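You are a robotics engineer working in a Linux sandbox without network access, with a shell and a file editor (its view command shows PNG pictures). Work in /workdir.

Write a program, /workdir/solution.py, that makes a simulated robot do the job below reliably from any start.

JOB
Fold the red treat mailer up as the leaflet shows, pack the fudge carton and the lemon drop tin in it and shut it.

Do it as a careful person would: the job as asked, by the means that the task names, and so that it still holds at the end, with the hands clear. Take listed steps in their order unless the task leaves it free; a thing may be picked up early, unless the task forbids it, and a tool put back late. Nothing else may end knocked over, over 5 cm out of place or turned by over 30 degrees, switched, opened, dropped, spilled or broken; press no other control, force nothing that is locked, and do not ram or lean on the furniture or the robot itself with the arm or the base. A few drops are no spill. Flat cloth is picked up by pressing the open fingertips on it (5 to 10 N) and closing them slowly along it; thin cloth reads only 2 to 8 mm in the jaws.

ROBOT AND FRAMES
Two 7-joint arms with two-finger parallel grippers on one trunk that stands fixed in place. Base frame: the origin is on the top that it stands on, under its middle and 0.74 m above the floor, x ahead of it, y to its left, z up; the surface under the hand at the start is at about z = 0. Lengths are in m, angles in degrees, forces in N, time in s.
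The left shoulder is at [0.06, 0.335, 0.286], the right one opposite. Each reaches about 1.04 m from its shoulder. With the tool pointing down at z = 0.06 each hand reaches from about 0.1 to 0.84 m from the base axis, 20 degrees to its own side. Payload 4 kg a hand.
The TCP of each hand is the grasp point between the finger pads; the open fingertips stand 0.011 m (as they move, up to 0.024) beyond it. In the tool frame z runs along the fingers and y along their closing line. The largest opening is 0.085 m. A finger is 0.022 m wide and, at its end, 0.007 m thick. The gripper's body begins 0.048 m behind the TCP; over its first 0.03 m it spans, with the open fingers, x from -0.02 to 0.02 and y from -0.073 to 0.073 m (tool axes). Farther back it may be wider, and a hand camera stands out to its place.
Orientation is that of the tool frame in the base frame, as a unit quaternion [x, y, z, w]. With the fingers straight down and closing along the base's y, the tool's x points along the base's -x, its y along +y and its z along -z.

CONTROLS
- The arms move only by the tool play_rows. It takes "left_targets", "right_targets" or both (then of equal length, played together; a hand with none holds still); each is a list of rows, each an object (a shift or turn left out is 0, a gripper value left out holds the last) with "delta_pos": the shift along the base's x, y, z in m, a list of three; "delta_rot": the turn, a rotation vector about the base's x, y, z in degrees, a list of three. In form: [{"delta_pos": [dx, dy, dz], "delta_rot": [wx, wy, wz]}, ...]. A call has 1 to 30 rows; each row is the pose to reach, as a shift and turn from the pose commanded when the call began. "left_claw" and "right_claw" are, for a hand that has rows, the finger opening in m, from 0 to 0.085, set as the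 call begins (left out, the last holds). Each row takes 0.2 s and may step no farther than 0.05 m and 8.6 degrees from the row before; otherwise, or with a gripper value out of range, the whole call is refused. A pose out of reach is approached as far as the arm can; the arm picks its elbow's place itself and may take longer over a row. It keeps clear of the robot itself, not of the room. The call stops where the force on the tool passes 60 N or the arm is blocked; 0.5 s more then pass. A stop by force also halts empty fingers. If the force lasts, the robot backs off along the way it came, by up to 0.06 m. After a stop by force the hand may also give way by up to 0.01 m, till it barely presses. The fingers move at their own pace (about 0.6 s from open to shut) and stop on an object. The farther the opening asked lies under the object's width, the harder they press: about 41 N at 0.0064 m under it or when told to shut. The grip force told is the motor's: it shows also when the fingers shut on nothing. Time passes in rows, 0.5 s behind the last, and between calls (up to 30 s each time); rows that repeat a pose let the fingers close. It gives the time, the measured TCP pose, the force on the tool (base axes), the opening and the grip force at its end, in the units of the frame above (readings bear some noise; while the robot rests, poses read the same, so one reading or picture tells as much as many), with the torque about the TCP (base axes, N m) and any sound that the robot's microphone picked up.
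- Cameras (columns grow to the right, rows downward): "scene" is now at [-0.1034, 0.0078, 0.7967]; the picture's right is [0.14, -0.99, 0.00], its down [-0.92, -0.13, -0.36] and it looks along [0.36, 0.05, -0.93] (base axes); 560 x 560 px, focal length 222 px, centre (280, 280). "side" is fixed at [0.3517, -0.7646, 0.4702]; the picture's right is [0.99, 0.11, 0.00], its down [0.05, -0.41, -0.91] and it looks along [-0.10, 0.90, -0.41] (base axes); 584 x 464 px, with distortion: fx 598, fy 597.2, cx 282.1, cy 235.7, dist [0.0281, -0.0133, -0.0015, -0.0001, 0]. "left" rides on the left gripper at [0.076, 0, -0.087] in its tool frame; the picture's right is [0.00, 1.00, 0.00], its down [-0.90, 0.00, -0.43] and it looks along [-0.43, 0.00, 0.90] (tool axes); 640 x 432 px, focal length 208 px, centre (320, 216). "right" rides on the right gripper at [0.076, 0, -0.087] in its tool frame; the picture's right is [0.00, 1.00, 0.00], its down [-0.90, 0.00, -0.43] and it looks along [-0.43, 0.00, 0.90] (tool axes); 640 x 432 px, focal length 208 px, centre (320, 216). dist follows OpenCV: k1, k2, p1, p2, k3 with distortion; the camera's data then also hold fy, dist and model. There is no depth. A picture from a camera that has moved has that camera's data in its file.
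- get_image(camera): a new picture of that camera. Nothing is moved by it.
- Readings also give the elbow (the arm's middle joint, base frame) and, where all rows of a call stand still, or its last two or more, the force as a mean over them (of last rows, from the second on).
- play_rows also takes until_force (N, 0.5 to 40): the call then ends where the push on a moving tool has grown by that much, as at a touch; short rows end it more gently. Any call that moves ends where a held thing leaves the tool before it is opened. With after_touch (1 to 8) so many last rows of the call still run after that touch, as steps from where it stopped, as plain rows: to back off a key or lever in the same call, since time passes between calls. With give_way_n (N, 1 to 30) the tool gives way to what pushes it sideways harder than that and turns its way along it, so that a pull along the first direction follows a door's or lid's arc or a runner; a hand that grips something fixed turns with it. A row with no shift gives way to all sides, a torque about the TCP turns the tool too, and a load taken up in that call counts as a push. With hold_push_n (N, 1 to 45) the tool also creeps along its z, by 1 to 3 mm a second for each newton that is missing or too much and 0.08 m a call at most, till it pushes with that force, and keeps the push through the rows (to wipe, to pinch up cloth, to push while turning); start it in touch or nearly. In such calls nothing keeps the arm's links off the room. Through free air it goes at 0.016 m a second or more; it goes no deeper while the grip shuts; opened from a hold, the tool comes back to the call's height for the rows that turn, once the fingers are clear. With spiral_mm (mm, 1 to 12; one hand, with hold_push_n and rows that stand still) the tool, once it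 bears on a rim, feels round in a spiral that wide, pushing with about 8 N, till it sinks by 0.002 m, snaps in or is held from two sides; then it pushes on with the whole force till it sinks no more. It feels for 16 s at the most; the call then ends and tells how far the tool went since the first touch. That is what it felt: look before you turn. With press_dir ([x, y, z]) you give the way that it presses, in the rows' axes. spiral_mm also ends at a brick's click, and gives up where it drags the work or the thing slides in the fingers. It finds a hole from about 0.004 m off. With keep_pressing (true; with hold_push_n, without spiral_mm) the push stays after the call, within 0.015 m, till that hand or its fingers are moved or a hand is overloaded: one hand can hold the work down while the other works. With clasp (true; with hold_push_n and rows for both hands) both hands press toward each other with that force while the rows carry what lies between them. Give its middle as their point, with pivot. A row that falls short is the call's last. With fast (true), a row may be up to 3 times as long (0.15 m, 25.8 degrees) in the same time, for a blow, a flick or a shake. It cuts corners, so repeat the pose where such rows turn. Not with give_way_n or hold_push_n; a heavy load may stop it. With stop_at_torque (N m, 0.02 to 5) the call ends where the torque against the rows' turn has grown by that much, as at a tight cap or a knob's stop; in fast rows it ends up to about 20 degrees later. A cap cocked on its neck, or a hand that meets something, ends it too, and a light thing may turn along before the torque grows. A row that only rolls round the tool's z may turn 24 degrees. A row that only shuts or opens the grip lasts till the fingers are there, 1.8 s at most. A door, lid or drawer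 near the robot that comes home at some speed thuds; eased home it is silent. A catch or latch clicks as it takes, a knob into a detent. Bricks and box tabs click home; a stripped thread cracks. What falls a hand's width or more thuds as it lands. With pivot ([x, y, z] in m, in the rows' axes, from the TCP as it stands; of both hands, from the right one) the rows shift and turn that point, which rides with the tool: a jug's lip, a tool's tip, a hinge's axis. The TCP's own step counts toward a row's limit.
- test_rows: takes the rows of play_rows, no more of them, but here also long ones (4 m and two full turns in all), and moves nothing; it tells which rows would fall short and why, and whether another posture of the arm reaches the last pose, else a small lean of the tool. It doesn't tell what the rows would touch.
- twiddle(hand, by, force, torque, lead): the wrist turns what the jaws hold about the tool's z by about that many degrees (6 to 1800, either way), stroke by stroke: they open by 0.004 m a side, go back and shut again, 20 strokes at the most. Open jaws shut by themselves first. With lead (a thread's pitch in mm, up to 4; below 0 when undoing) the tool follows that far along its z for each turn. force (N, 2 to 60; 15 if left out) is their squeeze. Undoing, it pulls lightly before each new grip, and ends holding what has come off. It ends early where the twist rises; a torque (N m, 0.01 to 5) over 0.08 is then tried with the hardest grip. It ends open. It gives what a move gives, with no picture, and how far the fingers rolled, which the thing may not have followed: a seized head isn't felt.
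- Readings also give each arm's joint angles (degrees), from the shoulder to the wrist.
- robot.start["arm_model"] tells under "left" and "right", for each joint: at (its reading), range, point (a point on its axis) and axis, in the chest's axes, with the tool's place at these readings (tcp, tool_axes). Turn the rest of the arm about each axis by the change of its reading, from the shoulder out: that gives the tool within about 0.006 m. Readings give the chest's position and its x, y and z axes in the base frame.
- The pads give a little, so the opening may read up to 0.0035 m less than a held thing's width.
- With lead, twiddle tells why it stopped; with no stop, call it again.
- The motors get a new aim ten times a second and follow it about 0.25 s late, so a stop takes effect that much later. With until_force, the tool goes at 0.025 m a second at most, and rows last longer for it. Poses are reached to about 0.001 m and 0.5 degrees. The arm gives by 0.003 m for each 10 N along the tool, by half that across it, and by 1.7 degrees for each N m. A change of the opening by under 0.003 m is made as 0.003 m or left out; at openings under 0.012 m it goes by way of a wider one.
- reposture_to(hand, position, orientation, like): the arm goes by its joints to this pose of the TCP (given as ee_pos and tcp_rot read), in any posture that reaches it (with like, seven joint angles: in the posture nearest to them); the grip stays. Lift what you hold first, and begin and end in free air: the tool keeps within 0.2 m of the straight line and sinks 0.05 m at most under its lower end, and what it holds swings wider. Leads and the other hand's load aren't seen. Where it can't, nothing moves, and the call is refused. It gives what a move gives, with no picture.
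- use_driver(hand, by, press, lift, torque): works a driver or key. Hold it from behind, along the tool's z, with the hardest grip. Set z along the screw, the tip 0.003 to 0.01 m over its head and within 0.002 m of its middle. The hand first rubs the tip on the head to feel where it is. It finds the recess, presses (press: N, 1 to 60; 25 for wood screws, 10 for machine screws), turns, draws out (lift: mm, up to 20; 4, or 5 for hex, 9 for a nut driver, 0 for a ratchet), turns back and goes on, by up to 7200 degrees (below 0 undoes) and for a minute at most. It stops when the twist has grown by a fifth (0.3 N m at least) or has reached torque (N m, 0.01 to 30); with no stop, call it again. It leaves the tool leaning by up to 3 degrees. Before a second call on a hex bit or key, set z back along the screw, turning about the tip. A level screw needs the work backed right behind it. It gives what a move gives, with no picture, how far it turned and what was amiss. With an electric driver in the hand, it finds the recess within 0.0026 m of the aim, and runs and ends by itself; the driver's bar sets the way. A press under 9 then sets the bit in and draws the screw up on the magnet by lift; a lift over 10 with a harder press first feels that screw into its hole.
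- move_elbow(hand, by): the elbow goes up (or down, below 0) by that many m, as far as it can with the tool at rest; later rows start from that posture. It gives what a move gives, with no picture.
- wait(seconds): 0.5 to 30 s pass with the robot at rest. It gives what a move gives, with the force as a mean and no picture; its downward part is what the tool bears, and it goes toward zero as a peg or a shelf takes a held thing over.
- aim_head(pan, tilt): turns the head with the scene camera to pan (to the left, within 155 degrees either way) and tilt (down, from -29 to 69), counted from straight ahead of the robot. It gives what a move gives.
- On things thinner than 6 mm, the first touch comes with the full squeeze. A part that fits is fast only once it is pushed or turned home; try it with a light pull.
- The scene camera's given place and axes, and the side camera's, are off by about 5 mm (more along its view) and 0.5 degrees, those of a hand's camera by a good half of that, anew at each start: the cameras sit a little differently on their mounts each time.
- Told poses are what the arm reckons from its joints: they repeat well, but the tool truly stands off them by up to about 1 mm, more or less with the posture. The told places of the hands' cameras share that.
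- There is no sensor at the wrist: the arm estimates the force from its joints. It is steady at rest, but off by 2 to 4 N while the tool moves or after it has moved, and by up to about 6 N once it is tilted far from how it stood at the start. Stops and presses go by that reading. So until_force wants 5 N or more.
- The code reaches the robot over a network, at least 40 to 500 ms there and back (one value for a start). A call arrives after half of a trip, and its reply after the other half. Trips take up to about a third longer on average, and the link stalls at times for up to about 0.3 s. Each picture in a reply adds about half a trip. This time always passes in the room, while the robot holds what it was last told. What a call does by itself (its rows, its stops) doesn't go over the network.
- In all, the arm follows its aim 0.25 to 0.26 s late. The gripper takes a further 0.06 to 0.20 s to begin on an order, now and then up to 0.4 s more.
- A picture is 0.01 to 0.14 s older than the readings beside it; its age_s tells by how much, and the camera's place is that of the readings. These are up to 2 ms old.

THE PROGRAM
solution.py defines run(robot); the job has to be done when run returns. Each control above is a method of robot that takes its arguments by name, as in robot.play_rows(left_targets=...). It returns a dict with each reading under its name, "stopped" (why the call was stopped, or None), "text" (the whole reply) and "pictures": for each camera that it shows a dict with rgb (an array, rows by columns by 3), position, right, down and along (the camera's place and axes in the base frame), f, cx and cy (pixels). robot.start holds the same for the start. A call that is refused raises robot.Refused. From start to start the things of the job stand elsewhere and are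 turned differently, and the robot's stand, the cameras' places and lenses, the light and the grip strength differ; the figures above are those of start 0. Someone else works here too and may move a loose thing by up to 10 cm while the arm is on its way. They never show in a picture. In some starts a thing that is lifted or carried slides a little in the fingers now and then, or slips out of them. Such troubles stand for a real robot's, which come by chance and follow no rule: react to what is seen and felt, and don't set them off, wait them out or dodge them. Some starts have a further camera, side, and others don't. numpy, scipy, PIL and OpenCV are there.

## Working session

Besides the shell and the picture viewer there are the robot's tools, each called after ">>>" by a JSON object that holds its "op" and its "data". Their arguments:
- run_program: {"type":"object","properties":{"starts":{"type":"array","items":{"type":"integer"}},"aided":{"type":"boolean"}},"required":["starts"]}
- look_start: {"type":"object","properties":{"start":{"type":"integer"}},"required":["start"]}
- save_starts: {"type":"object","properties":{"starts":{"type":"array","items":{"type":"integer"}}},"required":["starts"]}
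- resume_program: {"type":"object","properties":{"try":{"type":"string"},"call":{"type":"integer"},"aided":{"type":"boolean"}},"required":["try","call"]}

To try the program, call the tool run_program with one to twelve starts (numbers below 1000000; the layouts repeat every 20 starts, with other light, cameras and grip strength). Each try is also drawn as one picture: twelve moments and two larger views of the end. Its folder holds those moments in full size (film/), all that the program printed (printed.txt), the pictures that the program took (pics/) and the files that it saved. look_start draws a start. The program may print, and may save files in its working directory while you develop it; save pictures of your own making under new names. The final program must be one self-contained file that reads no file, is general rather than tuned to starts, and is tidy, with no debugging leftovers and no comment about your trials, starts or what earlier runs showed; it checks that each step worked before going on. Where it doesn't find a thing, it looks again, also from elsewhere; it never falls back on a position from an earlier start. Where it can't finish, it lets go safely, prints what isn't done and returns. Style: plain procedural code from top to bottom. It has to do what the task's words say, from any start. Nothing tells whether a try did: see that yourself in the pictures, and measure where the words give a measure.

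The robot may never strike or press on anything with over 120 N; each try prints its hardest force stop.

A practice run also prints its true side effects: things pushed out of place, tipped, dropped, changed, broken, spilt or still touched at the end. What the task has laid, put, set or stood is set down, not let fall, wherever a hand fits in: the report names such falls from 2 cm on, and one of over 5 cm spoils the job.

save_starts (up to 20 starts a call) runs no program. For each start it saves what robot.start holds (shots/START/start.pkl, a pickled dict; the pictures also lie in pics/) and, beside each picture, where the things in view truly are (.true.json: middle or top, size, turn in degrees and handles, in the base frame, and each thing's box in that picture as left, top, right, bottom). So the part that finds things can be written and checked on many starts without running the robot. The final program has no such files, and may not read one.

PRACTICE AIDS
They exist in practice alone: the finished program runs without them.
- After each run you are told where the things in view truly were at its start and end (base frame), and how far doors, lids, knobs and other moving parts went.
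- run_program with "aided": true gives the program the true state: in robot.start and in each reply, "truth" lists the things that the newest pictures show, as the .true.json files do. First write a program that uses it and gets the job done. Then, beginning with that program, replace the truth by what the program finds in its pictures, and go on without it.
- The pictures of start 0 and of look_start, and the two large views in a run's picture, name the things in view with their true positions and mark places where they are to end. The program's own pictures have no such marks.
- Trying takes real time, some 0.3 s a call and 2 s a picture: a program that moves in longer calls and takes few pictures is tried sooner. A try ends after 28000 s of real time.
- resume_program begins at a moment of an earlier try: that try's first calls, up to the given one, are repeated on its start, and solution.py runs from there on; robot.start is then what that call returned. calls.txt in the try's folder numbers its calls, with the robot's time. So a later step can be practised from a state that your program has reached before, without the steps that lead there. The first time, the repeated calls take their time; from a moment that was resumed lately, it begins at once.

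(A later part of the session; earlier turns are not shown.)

```bash
cd /workdir && cat dev/p5_fold.py
```

```text
# ---------------------------------------------------------------- the front and back wall

def flap_pose(hand, hinge, out, corner, lean):
    """Shut fingers behind a flap, their leading corner at (outward, up) from the flap's hinge."""
    return at(hand, np.r_[hinge + corner[0] * unit(out), corner[1]], out, lean * unit(out), nose=(-11, 0))


def hold_pose(hand, spot, turn, lean, jaws=85.0):
    """Spread fingertips on the flat card, the hand leaning toward its camera side."""
    return at(hand, (*spot, CARD), turn, lean * unit(turn), jaws=jaws, nose=(11 * np.sign(lean), 0))


def behind_flap(hand, hinge, out, length, angle, lean):
    """Pose in which the fingers bear a flap at this angle, reaching a little past its free edge."""
    edge = length * unit(angle) + CARD / 2 * unit(angle - 90) + (0, CARD / 2)
    return flap_pose(hand, hinge, out, edge - 11 * unit(max(angle, 90 - lean)), lean)


def peel(hand, hinge, out, length):
    """Lift a flat flap by friction: a steady push on its cut edge while the fingertips rise along its arc."""
    inward = np.r_[-unit(out + state["box"][2]), 0.0]

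    def pose(outward, up, lean=0.0):
        return flap_pose(hand, hinge, out, (outward, up), lean)

    def lift(push, level, lean):
        fly({hand: [raised(state["pose"][hand], 2), pose(length + 12, 26), pose(length + 10, 6)]}, 120.0)
        go(hand, [pose(length + 8, level)], 30.0)
        arc = [pose(length * unit(angle)[0] - 1, level + length * unit(angle)[1], lean * angle / 30)
               for angle in (0,) * 9 + (1, 3, 7, 12, 18, 24, 30)]
        together({hand: arc}, hold_push_n=push, press_dir=inward.tolist())
        state["pose"][hand] = measured(hand)
        note("lift", err(hand), (measured(hand) - arc[-1])[:3] @ inward)
        return -force(hand) @ inward > push / 2

    for push in (14, 16, 18):
        if lift(push, -0.3, 0):
            break
    # The crease now keeps the flap ajar: take its edge again, higher up on the fingers.
    lift(9, 0.5, 22)


def raise_flap(name, hand, hinge, out, length, to, pause):
    """Bend a flap up to an angle and hold it there for the crease to set; gives the angle at which it then stays."""
    way = [behind_flap(hand, hinge, out, length, angle, 25) for angle in np.linspace(45, to, int(to / 10))]
    try:
        if state["folds"].get(name, 0) < 20 or measure_fold(name) < 20:
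            peel(hand, hinge, out, length)
        else:
            fly({hand: [flap_pose(hand, hinge, out, (length + 12, 8), 20)]}, 120.0)
        go(hand, way, 50.0, pause=pause)
        away = way[-2:3:-2] + [flap_pose(hand, hinge, out, (48, 66), 15)]
    except Stopped:
        # A stop also takes the holding hand's push off: pushing on would only slide the blank.
        away = [flap_pose(hand, hinge, out, (length + 12, 26), 0)]
    fly({hand: away}, 120.0)
    return check_fold(name)


def out_of_place():
    """Whether the blank lies too far from where both arms can get at its walls."""
    return apart(state["box"], WALLS_POSE + state["shift"]) > 28


def fold_front_wall():
    hinge = np.array([50.0, -51.4])
    for attempt in range(6):
        fly({"left": over("left", raised(hold_pose("left", (25, 10), 90, 25), 20), 60),
             "right": over("right", flap_pose("right", hinge, -90, (70, 20), 0), 110)},
            jaws={"left": 85, "right": 0})
        moved = locate()
        if out_of_place():
            place_blank()
        elif moved < 8:
            press("left", hold_pose("left", (25, 10), 90, 25), 34)
            if raise_flap("front", "right", hinge, -90, 58, 151, 12.0) >= 75:
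                state["folds"].update({"front": 87, "front ear+": -13, "front ear-": -13})
                return
    raise GiveUp("the front wall does not stay up")


def pull_into_place():
    """Slide the blank back to its place by its standing front wall."""
    fly({"right": over("right", np.array([380.0, -330.0 + state["shift"][1], 260.0, -45.0, 0.0, 0.0]), 200)})
    hold_front_wall(1)
    slide_box(1, WALLS_POSE)
    let_front_wall_go(1)


def raise_tuck():
    """Bend the tuck flap up, so that it can serve as a handle."""
    hinge = np.array([45.0, 209.1])
    for attempt in range(6):
        fly({"left": [raised(state["pose"]["left"], 60), flap_pose("left", hinge, 90, (64, 70), 0),
                      flap_pose("left", hinge, 90, (64, 20), 0)]}, jaws={"left": 0})
        fly({"right": over("right", raised(hold_pose("right", (20, 165), -90, 30), 20), 110)}, jaws={"right": 85})
        locate()
        if not out_of_place():
            press("right", hold_pose("right", (20, 165), -90, 30), 34)
            if raise_flap("tuck", "left", hinge, 90, 52, 105, 0.4) >= 40 and not out_of_place():
                return
        if out_of_place():
            pull_into_place()
    raise GiveUp("the tuck flap does not come up")


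def drawing_pose(angle):
    """The left hand on the tuck flap, with back wall and lid in line at this angle to the table."""
    crease = np.array([51.4, CARD / 2]) + np.interp(angle, [0, 30], [157.7, 157.0]) * unit(angle)
    tilt = np.interp(angle, [0, 45, 96], [90, 92, 98])
    y, z = crease + 18.5 * unit(tilt)
    return at("left", (-30, y, z), 0, (0, 90 - tilt))


def draw_back_wall():
    """By the tuck flap, draw lid and back wall upright and let them back; gives whether they then stay ajar."""
    hold = hold_pose("right", (36, 5), -90, 30)
    fly({"right": over("right", raised(hold, 150), 160)})
    set_elbow("right", 300)
    fly({"right": [raised(hold, 20)]})
    press("right", hold, 34)
    fly({"left": [at("left", (-30, 222, 66), 0, jaws=0), at("left", (-30, 222, 20), 0)]}, jaws={"left": 85})
    go("left", [at("left", (-30, 209.1, 20), 0)], 40.0, jaws=0, pause=0.8)
    note("gripped", opening("left"))
    if not holds_card("left"):
        set_jaws("left", 85)
        return False
    go("left", [drawing_pose(angle) for angle in np.linspace(0, 96, 15)], 110.0, pause=2.0)
    note("drawn", err())
    go("left", [drawing_pose(angle) for angle in np.linspace(90, 46, 7)], 120.0)
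    note("eased", err())

    # Left to itself the blank would now tip over, so the right hand takes up its next hold first.
    hold = hold_pose("right", (192, 0), 0, 0, jaws=70)
    fly({"right": over("right", raised(hold, 12), 110)}, jaws={"right": 70})
    press("right", hold, 44)
    go("left", [drawing_pose(36)], 80.0)
    set_jaws("left", 85)
    fly({"left": [raised(state["pose"]["left"], 60), at("left", (65, 250, 200), 90, (0, 20))]})
    state["folds"].update(tuck=30)
    measure_fold("back", look("scene"), range(0, 55, 5))
    locate("back")
    return state["folds"]["back"] > 24


def fold_back_wall():
    """Push the wall on from behind, far past upright, so that it springs back to nearly upright."""
    for attempt in range(3):
        raise_tuck()
        if draw_back_wall():
            break
    else:
        raise GiveUp("the back wall does not come up")
    hinge = np.array([76.0, 51.4])
    for attempt in range(3):
        fly({"left": [flap_pose("left", hinge, 90, (190, 90), 40), flap_pose("left", hinge, 90, (125, 30), 54)]},
            jaws={"left": 0})
        way = [behind_flap("left", hinge, 90, 58, angle, np.interp(angle, [80, 137], [54, 35]))
               for angle in np.linspace(45, 144, 12)]
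        go("left", way, 70.0, pause=10.0)
        note("swung", err())
        fly({"left": way[-3:3:-2] + [flap_pose("left", hinge, 90, (95, 70), 45)]}, 120.0)
        state["folds"].update(back=80)
        if check_fold("back") >= 60:
            return
        locate("back")
    raise GiveUp("the back wall does not stay up")


# ---------------------------------------------------------------- holding and sliding the box

# Grips on the lid: the fingertips' way out from its middle and up from its crease, the hand's outward lean,
# and how far the jaws open.
CORNER = (72.0, 68.0, 36.0, 70.0)
TOP = (55.0, 80.0, 25.0, 85.0)


def outside(side, y, z, lean, x=175.0):
    """That end's hand beside its end of the box."""
    return at(hand_at(side), (x * side, y, z), 90 - 90 * side, (lean * side, 0))


def wall_grip(side, y=-51.4, z=30.0):
    return outside(side, y, z, 15, 55.0)


def hold_front_wall(side):
    hand = hand_at(side)
    for attempt in range(3):
        fly({hand: over(hand, wall_grip(side, -57, 70), 125)}, jaws={hand: 45})
        go(hand, [wall_grip(side, -54)], 100.0)
        go(hand, [wall_grip(side)], 30.0, jaws=0, pause=0.6)
        note("wall gripped", opening(hand))
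        if holds_card(hand):
            return
        let_front_wall_go(side)
        locate()
    raise GiveUp("the front wall does not come into the fingers")


def let_front_wall_go(side):
    set_jaws(hand_at(side), 30)
    fly({hand_at(side): [wall_grip(side, z=85), wall_grip(side, -60, 125)]})


def lid_grip(side, grip, wall, lid, back=0.0, down=0.0):
    """That end's hand on the lid, with back wall and lid standing at these angles to the table."""
    hand, (x, y, yaw), (out, up, lean, _) = hand_at(side), state["box"], grip
    tip = np.r_[side * (out + back * unit(lean)[1]),
                (51.4, CARD / 2 - down) + 58 * unit(wall) + (up + back * unit(lean)[0]) * unit(lid)]
    upright = at(hand, tip, 90 - 90 * side, (lean * side, 0))
    rot = Rotation.from_rotvec(np.r_[unit(yaw), 0.0] * (lid - 90), degrees=True) * orientation(upright)
    tip = np.r_[turned(tip[:2] + (0, max(wall - lid, 0) / 12), yaw) + (x, y), tip[2]]
    return pose_from(tip - rot.apply([0, 0, tip_length(CARD)]), rot, upright[3])


def hold_lid(side, wall, lid, grip=CORNER):
    """Take the lid, meeting it halfway if it sags, and hold it at these angles."""
    hand = hand_at(side)
    for attempt in range(3):
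        pose, folds = lid_grip(side, grip, wall, lid), state["folds"]
        sag = (lid_grip(side, grip, folds["back"], folds["back"] + folds.get("lid", 0)) - pose) * (0.5, 0.5, 0, 0, 0, 0)
        fly({hand: [outside(side, 10, 180, 30, 165), lid_grip(side, grip, wall, lid, 75) + sag]}, jaws={hand: grip[3]})
        go(hand, [pose + sag, pose], 100.0)
        set_jaws(hand, 0, 0.6)
        state["grips"][side] = grip, wall, lid, 0.0, 0.0
        note("lid gripped", opening(hand), err(hand))
        if holds_card(hand) and opening(hand) < 5:
            folds.update(back=wall, lid=lid - wall)
            return
        let_lid_go(side)
        locate("back", "lid")
    raise GiveUp("the lid does not come into the fingers")


def move_lid(side, wall, lid, down=0.0):
    """Bring back wall and held lid to these angles; going down with them presses the box onto the table."""
    hand, before = hand_at(side), state["grips"][side]
    state["grips"][side] = after = before[0], wall, lid, 0.0, down
    go(hand, [state["pose"][hand] + lid_grip(side, *after) - lid_grip(side, *before)], 45.0)
    state["folds"].update(back=wall, lid=lid - wall)
    note("lid moved", err(hand))


def let_lid_go(side):
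    hand, (grip, wall, lid) = hand_at(side), state["grips"][side][:3]
    set_jaws(hand, 40 if grip == CORNER else 85)
    away = [outside(side, 10, 180, 25, 180)] if grip == CORNER else []
    fly({hand: [lid_grip(side, grip, wall, lid, 75)] + away})


def slide_box(side, *goals):
    """That end's hand slides the box along to another pose by what it holds of it."""
    hand, way = hand_at(side), []
    grip, knots = state["pose"][hand], [state["box"], *(goal + state["shift"] for goal in goals)]
    for start, goal in zip(knots, knots[1:]):
        for box in np.linspace(start, goal, int(abs(goal[2] - start[2]) / 8) + 2)[1:]:
            spin = box[2] - knots[0][2]
            way.append(np.r_[box[:2] + turned(grip[:2] - knots[0][:2], spin), grip[2], grip[3] + spin,
                             turned(grip[4:], spin)])
    go(hand, way, 120.0)
    state["box"] = knots[-1]
    locate()


def turn_box():
    """Bring the box round, its lid toward the robot, so that each arm faces one end of it."""
    fly({"right": [raised(state["pose"]["right"], 200)], "left": [raised(state["pose"]["left"], 90)]})
    set_elbow("right", 250, np.array([300.0, -300.0 + state["shift"][1], 260.0, -45.0, 0.0, 0.0]))
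    farthest_across = -175.0
    fly({"left": over("left", wall_grip(1, max(-60, farthest_across - state["box"][1]), 250), 265)})
    set_elbow("left", 130)
    locate("back")
    hold_front_wall(1)
    slide_box(1, np.array([310.0, -20.0, 70.0]), SIDES_POSE + (0, 30, 0))
    set_elbow("right", 190)


# ---------------------------------------------------------------- the ears

def ear_pose(side, name, angle, clear=0.0):
    """Shut fingers on the outer face of an ear that is folded by this angle."""
    if name == "front":
        end, hinge, reach, z, lean = -1, 51.4, 36.0, 29.0, (14, 3)
    else:
        # Low down and far out at first, or the unheld back wall would give way instead of its ear.
        end, hinge, reach = 1, 55.0, np.interp(angle, [20, 100, 150], [44, 32, 30])
        z, lean = np.interp(angle, [20, 70], [14, 19]), (46, np.interp(angle, [30, 90], [0, -15]))
    normal = unit(angle - 90)
    x, y = (90.0, -hinge) + reach * unit(angle) + (np.abs(normal) @ (11, 7) + CARD / 2 + clear) * normal
    return at(hand_at(side), (x * side, -y * end, z), 90 - 90 * side, (lean[0] * side, lean[1]))


def fold_ears(side):
    """Sweep each ear at that end round, well past square, so that it springs back to about square."""
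    hand, mark, todo = hand_at(side), MARKS[side], ["back", "front"]
    approaches = {"back": (outside(side, 82, 29, 38), ear_pose(side, "back", 0, 18)),
                  "front": (outside(side, -86, 25, 14), ear_pose(side, "front", 0, 26))}
    fly({hand: over(hand, outside(side, -45, 150, 0, 135), 150)}, jaws={hand: 0})
    locate("back")
    for attempt in range(3):
        fly({hand: [outside(side, -20, 70, 25)]})
        for name in todo:
            fly({hand: approaches[name]})
            go(hand, [ear_pose(side, name, angle) for angle in np.linspace(0, 160, 14)], 70.0, pause=3.0)
            note("ear", err(hand))
            fly({hand: [ear_pose(side, name, 130), ear_pose(side, name, 105), ear_pose(side, name, 80, 8),
                        outside(side, 0, 25, 20)]}, 150.0)
            state["folds"][name + " ear" + mark] = 85
        fly({hand: [outside(side, -20, 100, 15), outside(side, -45, 150, 0, 135)]})
        locate("back")
        views = look("scene", hand)
        todo = [name for name in todo if measure_fold(name + " ear" + mark, views, (-10, 5, 85)) < 85]
        if not todo:
            return
    raise GiveUp("an ear does not stay folded in")


def fold_all_ears():
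    fold_ears(-1)
    hold_front_wall(-1)
    let_front_wall_go(1)
    set_elbow("left", 140, outside(1, -60, 170, 15, 170))
    slide_box(-1, SIDES_POSE + (0, -30, 0))
    fold_ears(1)


# ---------------------------------------------------------------- the side walls

def side_pose(side, x, z, lean, aside, jaws=0.0, y=-4.0):
    """Fingers astride a side wall, the gripping face of the outer fingertip at x, z; 'aside' clears the lid."""
    return at(hand_at(side), (x * side, y, z), -90, (lean * side, -aside), jaws=jaws, nose=(0, -side * jaws / 2))


def tilted(pose, side, angle):
    """A holding pose after the box has been tipped up about the bottom edge of that end."""
    yaw = state["box"][2]
    edge = np.r_[state["box"][:2] + 94.0 * side * unit(yaw), 0.0]
    swing = Rotation.from_rotvec(np.r_[unit(yaw + 90), 0.0] * angle * side, degrees=True)
    return pose_from(edge + swing.apply(pose[:3] - edge), swing * orientation(pose), pose[3])


def get_under_flap(side):
    """One hand tips the box by its lid, so that the other can put its fingers under that side's flap."""
    hand, holder = hand_at(side), hand_at(-side)
    for attempt in range(4):
        move_lid(-side, 77, 84, 3)
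        grip = state["pose"][holder]
        fly({hand: over(hand, side_pose(side, 236, 13, 27, 0), 50)}, jaws={hand: 0})
        go(holder, [tilted(grip, -side, angle) for angle in (3, 6, 9)], 40.0)
        tipped = abs(measure_fold("floor", angles=side * np.arange(12))) >= 7
        if tipped:
            go(hand, [side_pose(side, 208, 12, 33, 0)], 60.0)
        go(holder, [tilted(grip, -side, angle) for angle in (6, 3, 1.5, 0.5, 0)], 40.0)
        state["folds"]["floor"] = 0
        note("under", err())
        # Fingers that met the flap's cut edge are pushed aside by it.
        if tipped and holds_card(holder) and np.hypot(*(measured(hand) - state["pose"][hand])[:2]) < 3.5:
            return
        fly({hand: [side_pose(side, 240, 13, 27, 0), side_pose(side, 240, 90, 20, 0)]}, 100.0)
        let_lid_go(-side)
        locate("back", "lid")
        hold_lid(-side, 77, 84)
        locate()
    raise GiveUp("the fingers do not get under a side flap")


def curl_side(side):
    """Carry that side's flap up and bend it in over the ears."""
    hand, mark = hand_at(side), MARKS[side]

    def way(*knots):
        return [side_pose(side, *knot) for knot in knots]
    for attempt in range(3):
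        get_under_flap(side)
        go(hand, way((197, 37, 33, 0), (184, 57, 32, 0), (160, 80, 32, 3), (125, 94, 32, 10), (90, 96, 28, 16),
                     (62, 89, 20, 20)), 80.0)
        move_lid(-side, 87, 92, 3)
        go(hand, way((48, 72, 8, 22), (45, 54, 0, 22), (48, 42, 0, 22), (54, 31, 0, 22), (60, 26, 0, 22)),
           80.0, pause=4.0)
        note("curled", err(hand))
        fly({hand: way((47, 45, 0, 22), (50, 75, 8, 22), (75, 100, 18, 18), (130, 118, 18, 10))}, 110.0)
        state["folds"].update({"top" + mark: 56, "inner" + mark: 30})
        if measure_fold("outer" + mark) >= 25:
            locate("outer" + mark)
            return
        state["folds"].update({"top" + mark: 0, "inner" + mark: 0})
        fly({hand: way((236, 110, 27, 0))})
        locate()
    raise GiveUp("a side flap does not come up")


def roll_side(side):
    """Roll the inner wall over the ears and pinch it to the outer wall; gives how thick the whole wall then is."""
    hand = hand_at(side)
    fly({hand: [side_pose(side, 165, 80, 42, 4, 85), side_pose(side, 155, 32, 48, 4, 85)]}, jaws={hand: 85})
    go(hand, [side_pose(side, x, z, 48, 4, 85) for x, z in ((124, 21), (114, 28), (105, 32), (95, 34))], 70.0)
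    for jaws in (77, 69, 61, 54, 48, 42, 36, 30):
        lean, aside = np.interp(jaws, [12, 42, 50], [0, 38, 48]), np.interp(jaws, [12, 50], [22, 4])
        go(hand, [side_pose(side, 95.5, 34, lean, aside, jaws)], 60.0, jaws=jaws)
    note("half", opening(hand), err(hand))

    # The tab has to ride over the floor, which takes a pinch low down.
    go(hand, [side_pose(side, 95.5, 28, 9, 20, 30), side_pose(side, 95.5, 20, 0, 22, 30)], 40.0)
    for jaws in (24, 18, 12):
        go(hand, [side_pose(side, 95.5, 20, 0, 22, jaws)], 60.0, jaws=jaws)
    for attempt in range(4):
        set_jaws(hand, 0)
        if opening(hand) < 10.5:
            break
        set_jaws(hand, opening(hand) + 5)
    go(hand, [side_pose(side, 94, 12, 0, 22, 9)], 20.0)
    thickness = opening(hand)
    note("down", thickness, err(hand), state["clicks"])
    go(hand, [side_pose(side, 94.5, 17, 0, 22, 9)], 30.0, jaws=20)
    fly({hand: [side_pose(side, 90, 76, 0, 22)]}, 100.0)
    return thickness


def close_side(side):
    """Roll that side's wall and press it home from above, until its tab clicks into the floor."""
    hand, mark, clicks = hand_at(side), MARKS[side], state["clicks"]
    for attempt in range(3):
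        if 8 < roll_side(side) < 10.5:
            set_jaws(hand, 0, 0.2)
            press(hand, side_pose(side, 89, 66, 0, 22), 28)
            note("pressed", err(hand), state["clicks"])
        fly({hand: [side_pose(side, 89, 80, 0, 22)]})
        state["folds"].update({"outer" + mark: 90, "top" + mark: 94, "inner" + mark: 86})
        if state["clicks"] > clicks:
            return
        fly({hand: [side_pose(side, 150, 118, 18, 10)]})
        locate()
    raise GiveUp("the tab of a side wall does not click home")


def hold_side(side):
    """Pinch a finished side wall."""
    hand = hand_at(side)
    for attempt in range(3):
        set_jaws(hand, 36, 0.2)
        go(hand, [side_pose(side, 90, 80, 0, 22, y=-14), side_pose(side, 90, 30, 0, 22)], 120.0)
        set_jaws(hand, 0)
        note("side gripped", opening(hand), err(hand))
        if holds_card(hand):
            return
        set_jaws(hand, 50)
        fly({hand: [side_pose(side, 90, 90, 0, 22, y=-14)]}, 120.0)
        locate()
    raise GiveUp("the side wall does not come into the fingers")


def fold_sides():
    """The hands take turns: one holds the box while the other works on its own end."""
    locate("back", "lid")
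    hold_lid(1, 77, 82)
    let_front_wall_go(-1)
    slide_box(1, SIDES_POSE + (0, 30, 0))
    curl_side(-1)
    hold_lid(-1, 87, 92)
    move_lid(1, 87, 92)
    let_lid_go(1)
    slide_box(-1, SIDES_POSE + (0, -30, 0))
    curl_side(1)
    close_side(1)
    hold_side(1)
    move_lid(-1, 89, 90)
    let_lid_go(-1)
    slide_box(1, SIDES_POSE + (0, 30, 0))
    close_side(-1)
    set_jaws("left", 26, 0.2)
    fly({hand_at(end): [raised(state["pose"][hand_at(end)], 55), side_pose(end, 150, 130, 15, 15)] for end in (1, -1)})
    state["folds"].update(back=89.5, lid=0)
    locate("lid")
```

```bash
cd /workdir; cat mk.sh; cat r673.txt; cat dev/dbg.py; cat cal.py
```

```text
#!/bin/bash
# usage: mk.sh            -> solution.py (dev build, whole job)
#        mk.sh 'body'     -> solution.py with that body as run()
cd /workdir; (cat dev/p[0-9]_*.py dev/dbg.py; [ -n "$1" ] && python3 - "$1" <<'P'
import sys,textwrap
print("\ndef run(robot):\n    begin(robot)\n    try:\n"+textwrap.indent(sys.argv[1],' '*8)+"\n    except GiveUp as e:\n        LOOK['GIVEUP']=('side','scene'); note('GIVEUP', str(e)); print('GIVEUP', e)")
P
) > solution.py; python3 -m py_compile solution.py
recall({'scene': [-0.13, -0.77, 1.27, 0.04, -0.03, 0.01], 'left': [0.61, 0.05, -0.67, 0.05, 0.01, 0.13], 'right': [-0.06, 0.61, -2.34, 0.04, -0.08, -0.23]}, box=np.array([286.66, -102.63, -2.47]), folds={'front': 87.0, 'front ear+': -13.0, 'front ear-': -13.0, 'tuck': 30.0, 'back': 36.7}) # [0.81 0.7  0.15]
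# ---- development only
import json
SHORT = {"front wall": "fw", "back wall": "bw", "lid": "lid", "tuck flap": "tf"}
def short(truth):
    seen = {}
    for t in truth or []:
        n = t["name"].replace("red treat mailer ", "")
        seen[SHORT.get(n, "".join(w[0] for w in n.split()) if "now" in t and " " in n else n)] = t
    return seen
MOCK = lambda: "touch" in vars(state["robot"])
def true_now(cams=("side",)):
    seen = {}
    for c in cams: seen.update(short(state["robot"].get_image(camera=c).get("truth")))
    return seen
def say(s):
    if MOCK(): print(s)
    else:
        with open("notes.txt", "a") as f: f.write(s + "\n")
def describe(T):
    s = ""; m = T.get("red treat mailer")
    if m and "box" in state:
        d = turned(1000 * np.array(m["centre"][:2]) - state["box"][:2], -state["box"][2])
        s += " | off %.1f %.1f %.1f tilt %d" % (*d, wrap(m["yaw"] - state["box"][2]), m["tilt"])
        for n in ("fudge carton", "lemon drop tin"):
            if n in T:
                d = turned(1000 * (np.array(T[n]["centre"][:2]) - m["centre"][:2]), -m["yaw"])
                if np.abs(d).max() < 110: s += " %s(%.0f %.0f z%.0f a%.0f)" % (n[0], *d, 1000 * T[n]["centre"][2], wrap(2 * (T[n]["yaw"] - m["yaw"])) / 2)
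    return s + " " + " ".join("%s=%.0f" % (n, t["now"]) for n, t in sorted(T.items()) if abs(t.get("now", 0)) > 1.5 and re.search(ONLY[0], n))
def note(what, *vals, T=None):
    r = state["reading"]
    s = " ".join(str(np.round(v, 1)) if not isinstance(v, (str, bool, np.bool_)) else str(v) for v in vals)
    if T is None and (MOCK() or what in LOOK): T = true_now(LOOK.get(what, ("side",)))
    if T: s += describe(T)
    if MOCK():
        s += " || " + " ".join("%s~%s:%.0f" % (a.replace("left_", "L").replace("right_", "R"), b, f) for (a, b), f in state["robot"].touch.items() if f > .5 and not ("pad" in a and b in ("floor", "table", "fw", "tf", "bw", "lid"))); state["robot"].touch.clear()
        if ELB[0]: s += " E " + " ".join("%s%d..%d q6>%d" % (h[0], *e) for h, e in state["robot"].elb.items() if e[0] < 999); state["robot"].elb = dict.fromkeys(HANDS, (999, -999, 999))
    elif ELB[0]:
        s += " | e %d %d" % (100 * r["left_elbow"][1], 100 * r["right_elbow"][1])
    say("%4.0f #%d %s %s" % (r["time_s"], CALLS[0], what, s))
def watch(tag):
    TAG[0] = tag; T = true_now(("scene", "left", "right")); TAG[0] = ""
    note("@" + tag, T=T); return T
LONG = {'floor': 'floor', 'fw': 'front', 'bw': 'back', 'lid': 'lid', 'tf': 'tuck'}
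for _a, _m in (('r', '+'), ('l', '-')): LONG.update({_a + 'fe': 'front ear' + _m, _a + 'be': 'back ear' + _m, _a + 'lw': 'wing' + _m, _a + 'ow': 'outer' + _m, _a + 'wt': 'top' + _m, _a + 'iw': 'inner' + _m})
BRIEF = {v: k for k, v in LONG.items()}
def recent():
    T = {}
    for t in RECENT[-3:]: T.update(short(t))
    return T
def note_located(pose, bent, loose, shares):
    old, state["box"] = state["box"], pose
    note("LOC", (100 * shares).astype(int), "moved", np.r_[turned((pose - old)[:2], -old[2]), wrap(pose[2] - old[2])], *("%s~%d" % (BRIEF[n], bent[n]) for n in loose), T=recent())
    state["box"] = old
def note_fold(name, scores):
    note("FOLD", "%s~%d" % (BRIEF[name], state["folds"][name]), (scores - scores.min()).astype(int) if len(scores) < 5 else "", T=recent())
    t = recent().get(BRIEF[name])
    if t and abs(t["now"] - state["folds"][name]) > 25: say("     > WRONG %s" % name)
def note_negative(side):
    pass
def true_box(cams=("scene",)):
    m = true_now(cams)["red treat mailer"]
    state["box"] = np.array([1000 * m["centre"][0], 1000 * m["centre"][1], m["yaw"]])
def item_error(name, place):
    t = recent().get({"carton": "fudge carton", "tin": "lemon drop tin", "ring": "lemon drop tin"}[name.split()[-1]])
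    return np.r_[place[:2] - 1000 * np.array(t["centre"][:2]), wrap(2 * (place[2] - t["yaw"])) / 2 * ("carton" in name)] if t else "?"
def note_begin(robot):
    state["robot"] = robot if "touch" in vars(robot) else trace(robot)
def begin(robot):
    state.update(robot=robot, reading=robot.start, pose={}, clicks=0, shift=np.zeros(3), folds={}, items={}, grips={}, mounts={c: np.zeros(6) for c in ("scene",) + HANDS}, arms=robot.start.get("arm_model") or ARMS)
    note_begin(robot)
    for h in HANDS: state["pose"][h] = measured(h)
    if "touch" in vars(robot):
        for h in HANDS: state["pose"][h][3] = -180 if h == "left" else 180
        def true_item(name):
            t = true_now()[{"carton": "fudge carton", "tin": "lemon drop tin"}[name]]
            return np.array([1000 * t["centre"][0], 1000 * t["centre"][1], t["yaw"]])
        def m_find(names, hands=HANDS):
            fly({hand: over(hand, lookout(hand), 250) for hand in hands}); state["items"].update({n: true_item(n) for n in names})
        def m_locate(*loose):
            T = true_now(); m = T["red treat mailer"]; old = state["box"]
            state["box"] = np.array([1000 * m["centre"][0], 1000 * m["centre"][1], old[2] + wrap(m["yaw"] - old[2])])
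            state["folds"].update({n: T[BRIEF[n]]["now"] for n in loose})
            note("LOC", state["box"] - old); return np.hypot(*(state["box"] - old)[:2]) + 2 * abs(state["box"][2] - old[2])
        def m_fold(name, views=None, angles=range(0, 100, 5)):
            a = true_now()[BRIEF[name]]["now"] if name != "floor" else 9 * np.sign(angles[-1]); state["folds"][name] = min(angles, key=lambda x: abs(x - a)); note("FOLD", name, a); return state["folds"][name]
        globals().update(find_items=m_find, item_near=lambda v, n, a, r=0: true_item(n.split()[-1]), locate=m_locate, measure_fold=m_fold, look=lambda *c: [{"place": np.zeros(3)} for _ in c])
LOOK = {k: ('scene',) for k in ('GIVEUP', 'lowered', 'straight', 'guided', 'entered', 'home', 'dragged', 'swept')}; ONLY = ['.']; ELB = [0]; TAG = [""]; RECENT = []; CALLS = [0]
def err(*hands):
    return " ".join("%s d%s z%.1f F%s" % (h[0].upper(), np.round((measured(h) - state["pose"][h])[:3], 1), measured(h)[2], np.round(force(h)).astype(int)) for h in hands or HANDS)
def trace(robot):
    def wrapped(n):
        def call(**k):
            r = getattr(robot, n)(**k); CALLS[0] += 1
            if n == "get_image":
                RECENT.append(r.get("truth"))
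                with open("looks.jsonl", "a") as f: f.write(json.dumps(dict(n=CALLS[0], tag=TAG[0], items={k: list(v) for k, v in state["items"].items()}, camera=k["camera"], truth=r.get("truth"), box=list(state.get("box", [])), folds=state["folds"], mounts={c: list(m) for c, m in state["mounts"].items()}), default=float) + "\n")
            elif r["stopped"] or "sound" in r["text"].lower(): say("     > #%d %s %s" % (CALLS[0], (r["stopped"] or "")[:80], " ".join(l[:70] for l in r["text"].split("\n") if "sound" in l.lower())))
            if n == "play_rows" and not r["stopped"]:
                for h in HANDS:
                    d = np.linalg.norm(1000 * np.array(r[h + "_ee_pos"]) - state["pose"][h][:3])
                    if d > 3 + np.linalg.norm(r[h + "_force"]) / 1.8 and "hold_push_n" not in k: say("     > #%d SHORT %s %.0f %s" % (CALLS[0], h, d, " ".join(l[:260] for l in r["text"].split("\n") if not re.match("(left|right|time|chest|head|pict)", l))))
            return r
        return call
    class Proxy:
        def __getattr__(s, n): return wrapped(n) if n not in ("Refused", "start") else getattr(robot, n)
    return Proxy()
ARMS = {'left': {'at': [1.15, 17.63, -34.16, 82.27, 9.88, 83.07, 144.77], 'range': [[-175.0, 175.0], [-126.0, 126.0], [-175.0, 175.0], [2.0, 145.0], [-175.0, 175.0], [-117.0, 117.0], [-175.0, 175.0]], 'point': [[0.06, 0.33, -0.1283], [0.0601, 0.3354, 0.0], [0.1239, 0.3405, 0.2005], [0.1841, 0.334, 0.4021], [0.3496, 0.2094, 0.3782], [0.4354, 0.1486, 0.3654], [0.4354, 0.1484, 0.198]], 'axis': [[0.0, 0.0, -1.0], [0.02, 0.9998, 0.0], [0.3028, -0.0061, 0.9531], [0.5516, 0.8166, -0.17], [0.8109, -0.5727, -0.1202], [0.577, 0.8168, 0.0003], [0.0006, 0.0, -1.0]], 'slides': [False, False, False, False, False, False, False], 'tcp': [0.4355, 0.1484, 0.0559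], 'tool_axes': [[-1.0, 0.0001, -0.0006], [0.0001, 1.0, 0.0], [0.0006, 0.0, -1.0]]}, 'right': {'at': [-17.6, 15.78, -50.48, 88.52, 12.21, 81.33, 146.36], 'range': [[-175.0, 175.0], [-126.0, 126.0], [-175.0, 175.0], [2.0, 145.0], [-175.0, 175.0], [-117.0, 117.0], [-175.0, 175.0]], 'point': [[0.06, -0.33, -0.1283], [0.0584, -0.3351, 0.0], [0.111, -0.3585, 0.2025], [0.1622, -0.3705, 0.4063], [0.3306, -0.251, 0.3767], [0.4177, -0.1928, 0.3611], [0.4179, -0.1923, 0.1936]], 'axis': [[0.0, 0.0, 1.0], [0.3023, 0.9532, 0.0], [-0.2592, 0.0822, -0.9623], [-0.5152, 0.831, 0.2098], [-0.8233, -0.5479, 0.1481], [-0.5539, 0.8326, 0.0007], [-0.0019, -0.0021, 1.0]], 'slides': [False, False, False, False, False, False, False], 'tcp': [0.4182, -0.192, 0.0516], 'tool_axes': [[-1.0, 0.0, -0.0019], [0.0, 1.0, 0.0021], [0.0019, 0.0021, -1.0]]}}
def recall(mounts=None, **k):
    state.update(k)
    if mounts: state["mounts"] = {c: np.array(m) for c, m in mounts.items()}
# cal.py run n_scene folds-json [x y yaw] -> mounts from the survey pictures and the box in the pictures n..n+2 of a tidy run
import json,sys,glob,numpy as np
from PIL import Image
exec(open('final_v4.py').read())
R=sys.argv[1]
def load(f):
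    j=json.load(open(f[:-4]+'.json')); j['rgb']=np.array(Image.open(f).convert('RGB'))
    return as_view(f[:-4].split('_')[-1],j)
P=[f for f in sorted(glob.glob(f'runs/{R}/pics/*.png')) if '/000_' not in f]
state.update(mounts={c:np.zeros(6) for c in ('scene',*HANDS)},folds={})
views=[load(f) for f in P[2:5]+P[:2]]
guess,_=search("mailer", views[:3], TABLE_MIDDLE, TABLE_REACH, TURNS["mailer"], {})
fit("mailer", views, guess, {}, calibrate=True)
n=int(sys.argv[2]); folds=eval(sys.argv[3]); box=np.array(sys.argv[4:7],float) if len(sys.argv)>4 else WALLS_POSE
v=[load(f) for f in P if n<=int(f.split('/')[-1][:3])<n+3]
found,_=search("mailer", v[:1], box, (130,130), range(-36,37,6), folds)
box,folds,sh=max((fit("mailer", v, s, folds, ('back',)) for s in (box,found)),key=lambda r:r[2].sum()+r[2][0])
print("recall(%r, box=np.array(%r), folds=%r) # %s"%({c:m.round(2).tolist() for c,m in state['mounts'].items()}, box.round(2).tolist(),{k:round(float(x),1) for k,x in folds.items()},sh.round(2)))
```

```bash
cd /workdir && cat dev/p2_see.py
```

```text
# ---------------------------------------------------------------- the shapes of the things
# The mailer's frame has its origin in the middle of the floor panel, x along the long side and y toward the lid.

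def rim(corners):
    """Points all round an outline, 8 mm apart at the most."""
    corners = np.array(corners, float)
    return np.vstack([np.linspace(a, b, int(np.linalg.norm(b - a) / 8) + 1, endpoint=False)
                      for a, b in zip(corners, np.roll(corners, -1, 0))])


def rectangle(x0, x1, y0, y1):
    return rim([(x0, y0), (x1, y0), (x1, y1), (x0, y1)])


EAR = rim([(90, 54), (133, 54), (137, 58), (137, 91), (114, 105.5), (90, 107)])
WING = rim([(82, 112), (92, 113.5), (103, 119), (116, 132), (131, 154), (131, 185), (82, 202)])
TUCK = rim([(-77, 209.1), (77, 209.1), (77, 245), (71, 256), (60, 261), (-60, 261), (-71, 256), (-77, 245)])
INNER = rim([(158, -48.5), (213.8, -45.5), (213.8, 45.5), (158, 48.5)])
# Each panel: the one it hangs on, its outline in the flat blank, and its crease's distance and direction.
PANELS = {"floor": (None, rectangle(-93.3, 93.3, -51.4, 51.4), 0.0, 0),
          "front": ("floor", rectangle(-90, 90, -109.4, -51.4), 51.4, -90),
          "back": ("floor", rectangle(-90, 90, 51.4, 109.4), 51.4, 90),
          "lid": ("back", rectangle(-82, 82, 109.4, 209.1), 109.4, 90),
          "tuck": ("lid", TUCK, 209.1, 90)}
MARKS = {1: "+", -1: "-"}
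PANELS.update({name + mark: (parent.replace("*", mark), outline * (end, 1), crease, 90 - 90 * end)
               for end, mark in MARKS.items() for name, parent, outline, crease in (
                   ("front ear", "front", EAR * (1, -1), 90.0), ("back ear", "back", EAR, 90.0),
                   ("wing", "lid", WING, 82.0), ("outer", "floor", rectangle(93.3, 151.3, -53, 53), 93.3),
                   ("top", "outer*", rectangle(151.3, 158, -49, 49), 151.3), ("inner", "top*", INNER, 158.0))})
CIRCLE = unit(np.arange(0, 360, 10)).T
CARTON = rectangle(-47.5, 47.5, -21, 21)
# Each item's outline and the heights of the faces that show; the ring is the line printed on the tin's lid.
ITEMS = {"carton": (CARTON, (0, 18)), "tin": (25.5 * CIRCLE, (0, 17)), "ring": (18.8 * CIRCLE, (17,)),
         "packed carton": (CARTON, (CARD, CARD + 18)), "packed tin": (25.5 * CIRCLE, (CARD + 17,))}
# Mixes of red, green and blue in which each thing stands out from the table, or from the box's shaded floor.
TINTS = {"mailer": (1.0, -1.3, 0.0), "carton": (-0.78, 0.0, 1.0), "tin": (0.0, 1.0, -2.0), "ring": (0.7, 0.7, 0.0),
         "packed carton": (-1.5, 0.0, 4.0), "packed tin": (-0.8, 2.0, -1.0)}


def sheets(thing, pose, folds):
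    """The thing at this pose as flat outlines in the base frame, each with its normal."""
    spin, shift = Rotation.from_euler("z", pose[2], degrees=True).as_matrix(), np.r_[pose[:2], CARD / 2]
    if thing in ITEMS:
        outline, heights = ITEMS[thing]
        return [(outline @ spin.T[:2] + shift + (0, 0, z - CARD), spin[:, 2]) for z in heights]
    # The floor's own angle tips the whole box up on one of its ends.
    frames = {None: (spin, shift + (0, 0, 94.0 * abs(unit(folds.get("floor", 0.0))[1])))}
    for name, (parent, outline, crease, way) in PANELS.items():
        spin, shift = frames[parent]
        hinge = np.r_[crease * unit(way), 0.0]
        folded = spin @ cv2.Rodrigues(np.r_[unit(way - 90), 0.0] * np.radians(folds.get(name, 0.0)))[0]
        frames[name] = folded, shift + (spin - folded) @ hinge
    return [(panel[1] @ frames[name][0].T[:2] + frames[name][1], frames[name][0][:, 2])
            for name, panel in PANELS.items()]


# ---------------------------------------------------------------- seeing

def as_view(camera, picture):
    return {"camera": camera, "rgb": picture["rgb"].astype(np.float32), "place": 1000 * np.array(picture["position"]),
            "axes": np.array([picture["right"], picture["down"], picture["along"]]), "f": picture["f"],
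            "centre": np.array([picture["cx"], picture["cy"]]) - 0.5}


def look(*cameras):
    return [as_view(camera, state["robot"].get_image(camera=camera)["pictures"][camera]) for camera in cameras]


def project(view, points):
    """Pixels of base frame points, allowing for how the camera really sits on its mount."""
    mount = state["mounts"][view["camera"]]
    local = (points - view["place"]) @ view["axes"].T
    local = local + mount[:3] + np.cross(np.radians(mount[3:]), local)
    return view["centre"] + view["f"] * local[..., :2] / np.maximum(local[..., 2:], 10.0)


def sample(image, pixels, outside=0.0):
    return cv2.remap(image, pixels.astype(np.float32), None, cv2.INTER_LINEAR, borderValue=outside)


def faces(view, shape):
    """The outlines of a shape's faces that are turned toward the camera."""
    return [points + CARD / 2 * normal * np.sign(normal @ (view["place"] - points[0])) for points, normal in shape]


def silhouette(size, outlines):
    mask = np.zeros(size, np.uint8)
    for outline in outlines:
        cv2.fillPoly(mask, [np.round(16 * outline).astype(np.int32)], 1, shift=4)
    return mask


def colour_map(thing, view):
    """From 0 to 1, how much each pixel has the thing's colour."""
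    return np.clip(view["rgb"] @ np.float32(TINTS[thing]) / (view["rgb"].max(2) + 20) / 0.3, 0, 1)


def search(thing, views, around, reach, turns, folds):
    """The pose within reach (x, y) of 'around' where the thing's silhouette best covers its colour, and how well."""
    step, points = 2.5, np.vstack([points for points, _ in sheets(thing, (0, 0, 0), folds)])
    level, half = points[:, 2].mean(), int(np.linalg.norm(points * (1, 1, 0.5), axis=1).max() / step) + 12
    xs, ys = (middle + step * np.arange(-half - int(far / step), half + int(far / step) + 1)
              for middle, far in zip(around, reach))
    grid = np.dstack([*np.meshgrid(xs, ys), np.full((len(ys), len(xs)), level)])
    seen, best = [sample(colour_map(thing, view), project(view, grid)) for view in views], (around, -1.0)
    for yaw in around[2] + np.array(turns):
        shape, scores = sheets(thing, (*around[:2], yaw), folds), 0.0
        for view, image in zip(views, seen):
            eye = view["place"]
            flat = [eye[:2] + (face - eye)[:, :2] * (level - eye[2]) / np.minimum(face[:, 2:] - eye[2], -1)
                    for face in faces(view, shape)]
            inside = silhouette((2 * half + 1,) * 2, [(outline - around[:2]) / step + half for outline in flat])
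            border = cv2.dilate(inside, np.ones((11, 11))) - inside
            pattern = np.float32(inside / max(inside.sum(), 1) - 2 * border / max(border.sum(), 1))
            scores = scores + np.maximum(cv2.matchTemplate(image, pattern, cv2.TM_CCORR), 0)
        _, score, _, (column, row) = cv2.minMaxLoc(scores)
        if score > best[1]:
            best = np.array([xs[column + half], ys[row + half], yaw]), score
    return best


def edges(thing, view, shape, reach):
    """For the points of a shape's silhouette: which they are, their normals, and where the picture has an edge."""
    outlines = [project(view, points) for points in faces(view, shape)]
    mask = silhouette(view["rgb"].shape[:2], outlines)
    pixels = np.vstack(outlines)
    normals = np.vstack([turned(np.roll(outline, -1, 0) - np.roll(outline, 1, 0), -90)
                         * np.sign(cv2.contourArea(np.float32(outline), True)) for outline in outlines])
    normals /= np.linalg.norm(normals, axis=1, keepdims=True) + 1e-9
    within, beyond = sample(mask, pixels[:, None] + normals[:, None] * [[-1.5], [2.0]]).T
    offsets = np.arange(-reach - 1, reach + 1.1, 0.5)
    profiles = sample(view["rgb"] @ np.float32(TINTS[thing]), pixels[:, None] + normals[:, None] * offsets[:, None],
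                      np.nan)
    chosen = np.flatnonzero((within > beyond) & np.isfinite(profiles).all(1))
    drops = profiles[chosen, :-4] - profiles[chosen, 4:]
    peak = drops.argmax(1)
    weights = np.maximum(drops - 0.7 * drops.max(1, keepdims=True), 1e-6) * (
        np.abs(np.arange(drops.shape[1]) - peak[:, None]) <= 3)
    offset = weights @ offsets[2:-2] / weights.sum(1)
    sharp = (drops.max(1) > 30) & (np.abs(offsets[2:-2][peak]) < reach)
    found = chosen[sharp]
    return found, normals[found], (pixels[found] * normals[found]).sum(1) + offset[sharp], len(chosen)


def fit(thing, views, pose, folds, loose=(), calibrate=False):
    """Refine a pose, the 'loose' folds and, if asked, the cameras' mounts until the edges match the pictures.

    Gives the pose, the folds and, for each view, the share of the silhouette that lies on an edge.
    """
    cameras = sorted({view["camera"] for view in views}) if calibrate else []
    start = np.r_[pose, [folds.get(name, 0.0) for name in loose], np.zeros(6 * len(cameras))]
    spread = np.r_[30, 30, 15, [10] * len(loose), [1, 1, 1, 0.1, 0.1, 0.1] * len(cameras)]

    def shape_for(values):
        state["mounts"].update(zip(cameras, values[3 + len(loose):].reshape(-1, 6)))
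        return sheets(thing, values, {**folds, **dict(zip(loose, values[3:]))})

    def misses(values):
        shape = shape_for(values)
        return [(project(view, np.vstack(faces(view, shape))[found]) * normals).sum(1) - aims
                for view, (found, normals, aims, _) in zip(views, traced)]
    values = start
    for reach in (5, 3, 2.5, 2.5) if thing in ITEMS else (12, 8, 5, 3, 2.5, 2.5):
        shape = shape_for(values)
        traced = [edges(thing, view, shape, reach) for view in views]
        miss = np.concatenate(misses(values))
        slopes = np.array([np.concatenate(misses(values + 0.01 * step)) - miss for step in np.diag(spread)]).T / 0.01
        change = np.zeros(len(values))
        for scale in (reach, reach / 2, reach / 4, reach / 4):
            weighted = slopes.T / (1 + ((miss + slopes @ change) / scale) ** 2) ** 2
            change = -np.linalg.solve(weighted @ slopes + np.eye(len(values)),
                                      weighted @ miss + (values - start) / spread)
        values = values + change * spread
    shares = [np.sum(np.abs(miss) < 1.2) / max(trace[3], 25) for miss, trace in zip(misses(values), traced)]
    return values[:3], {**folds, **dict(zip(loose, values[3:]))}, np.array(shares)
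```

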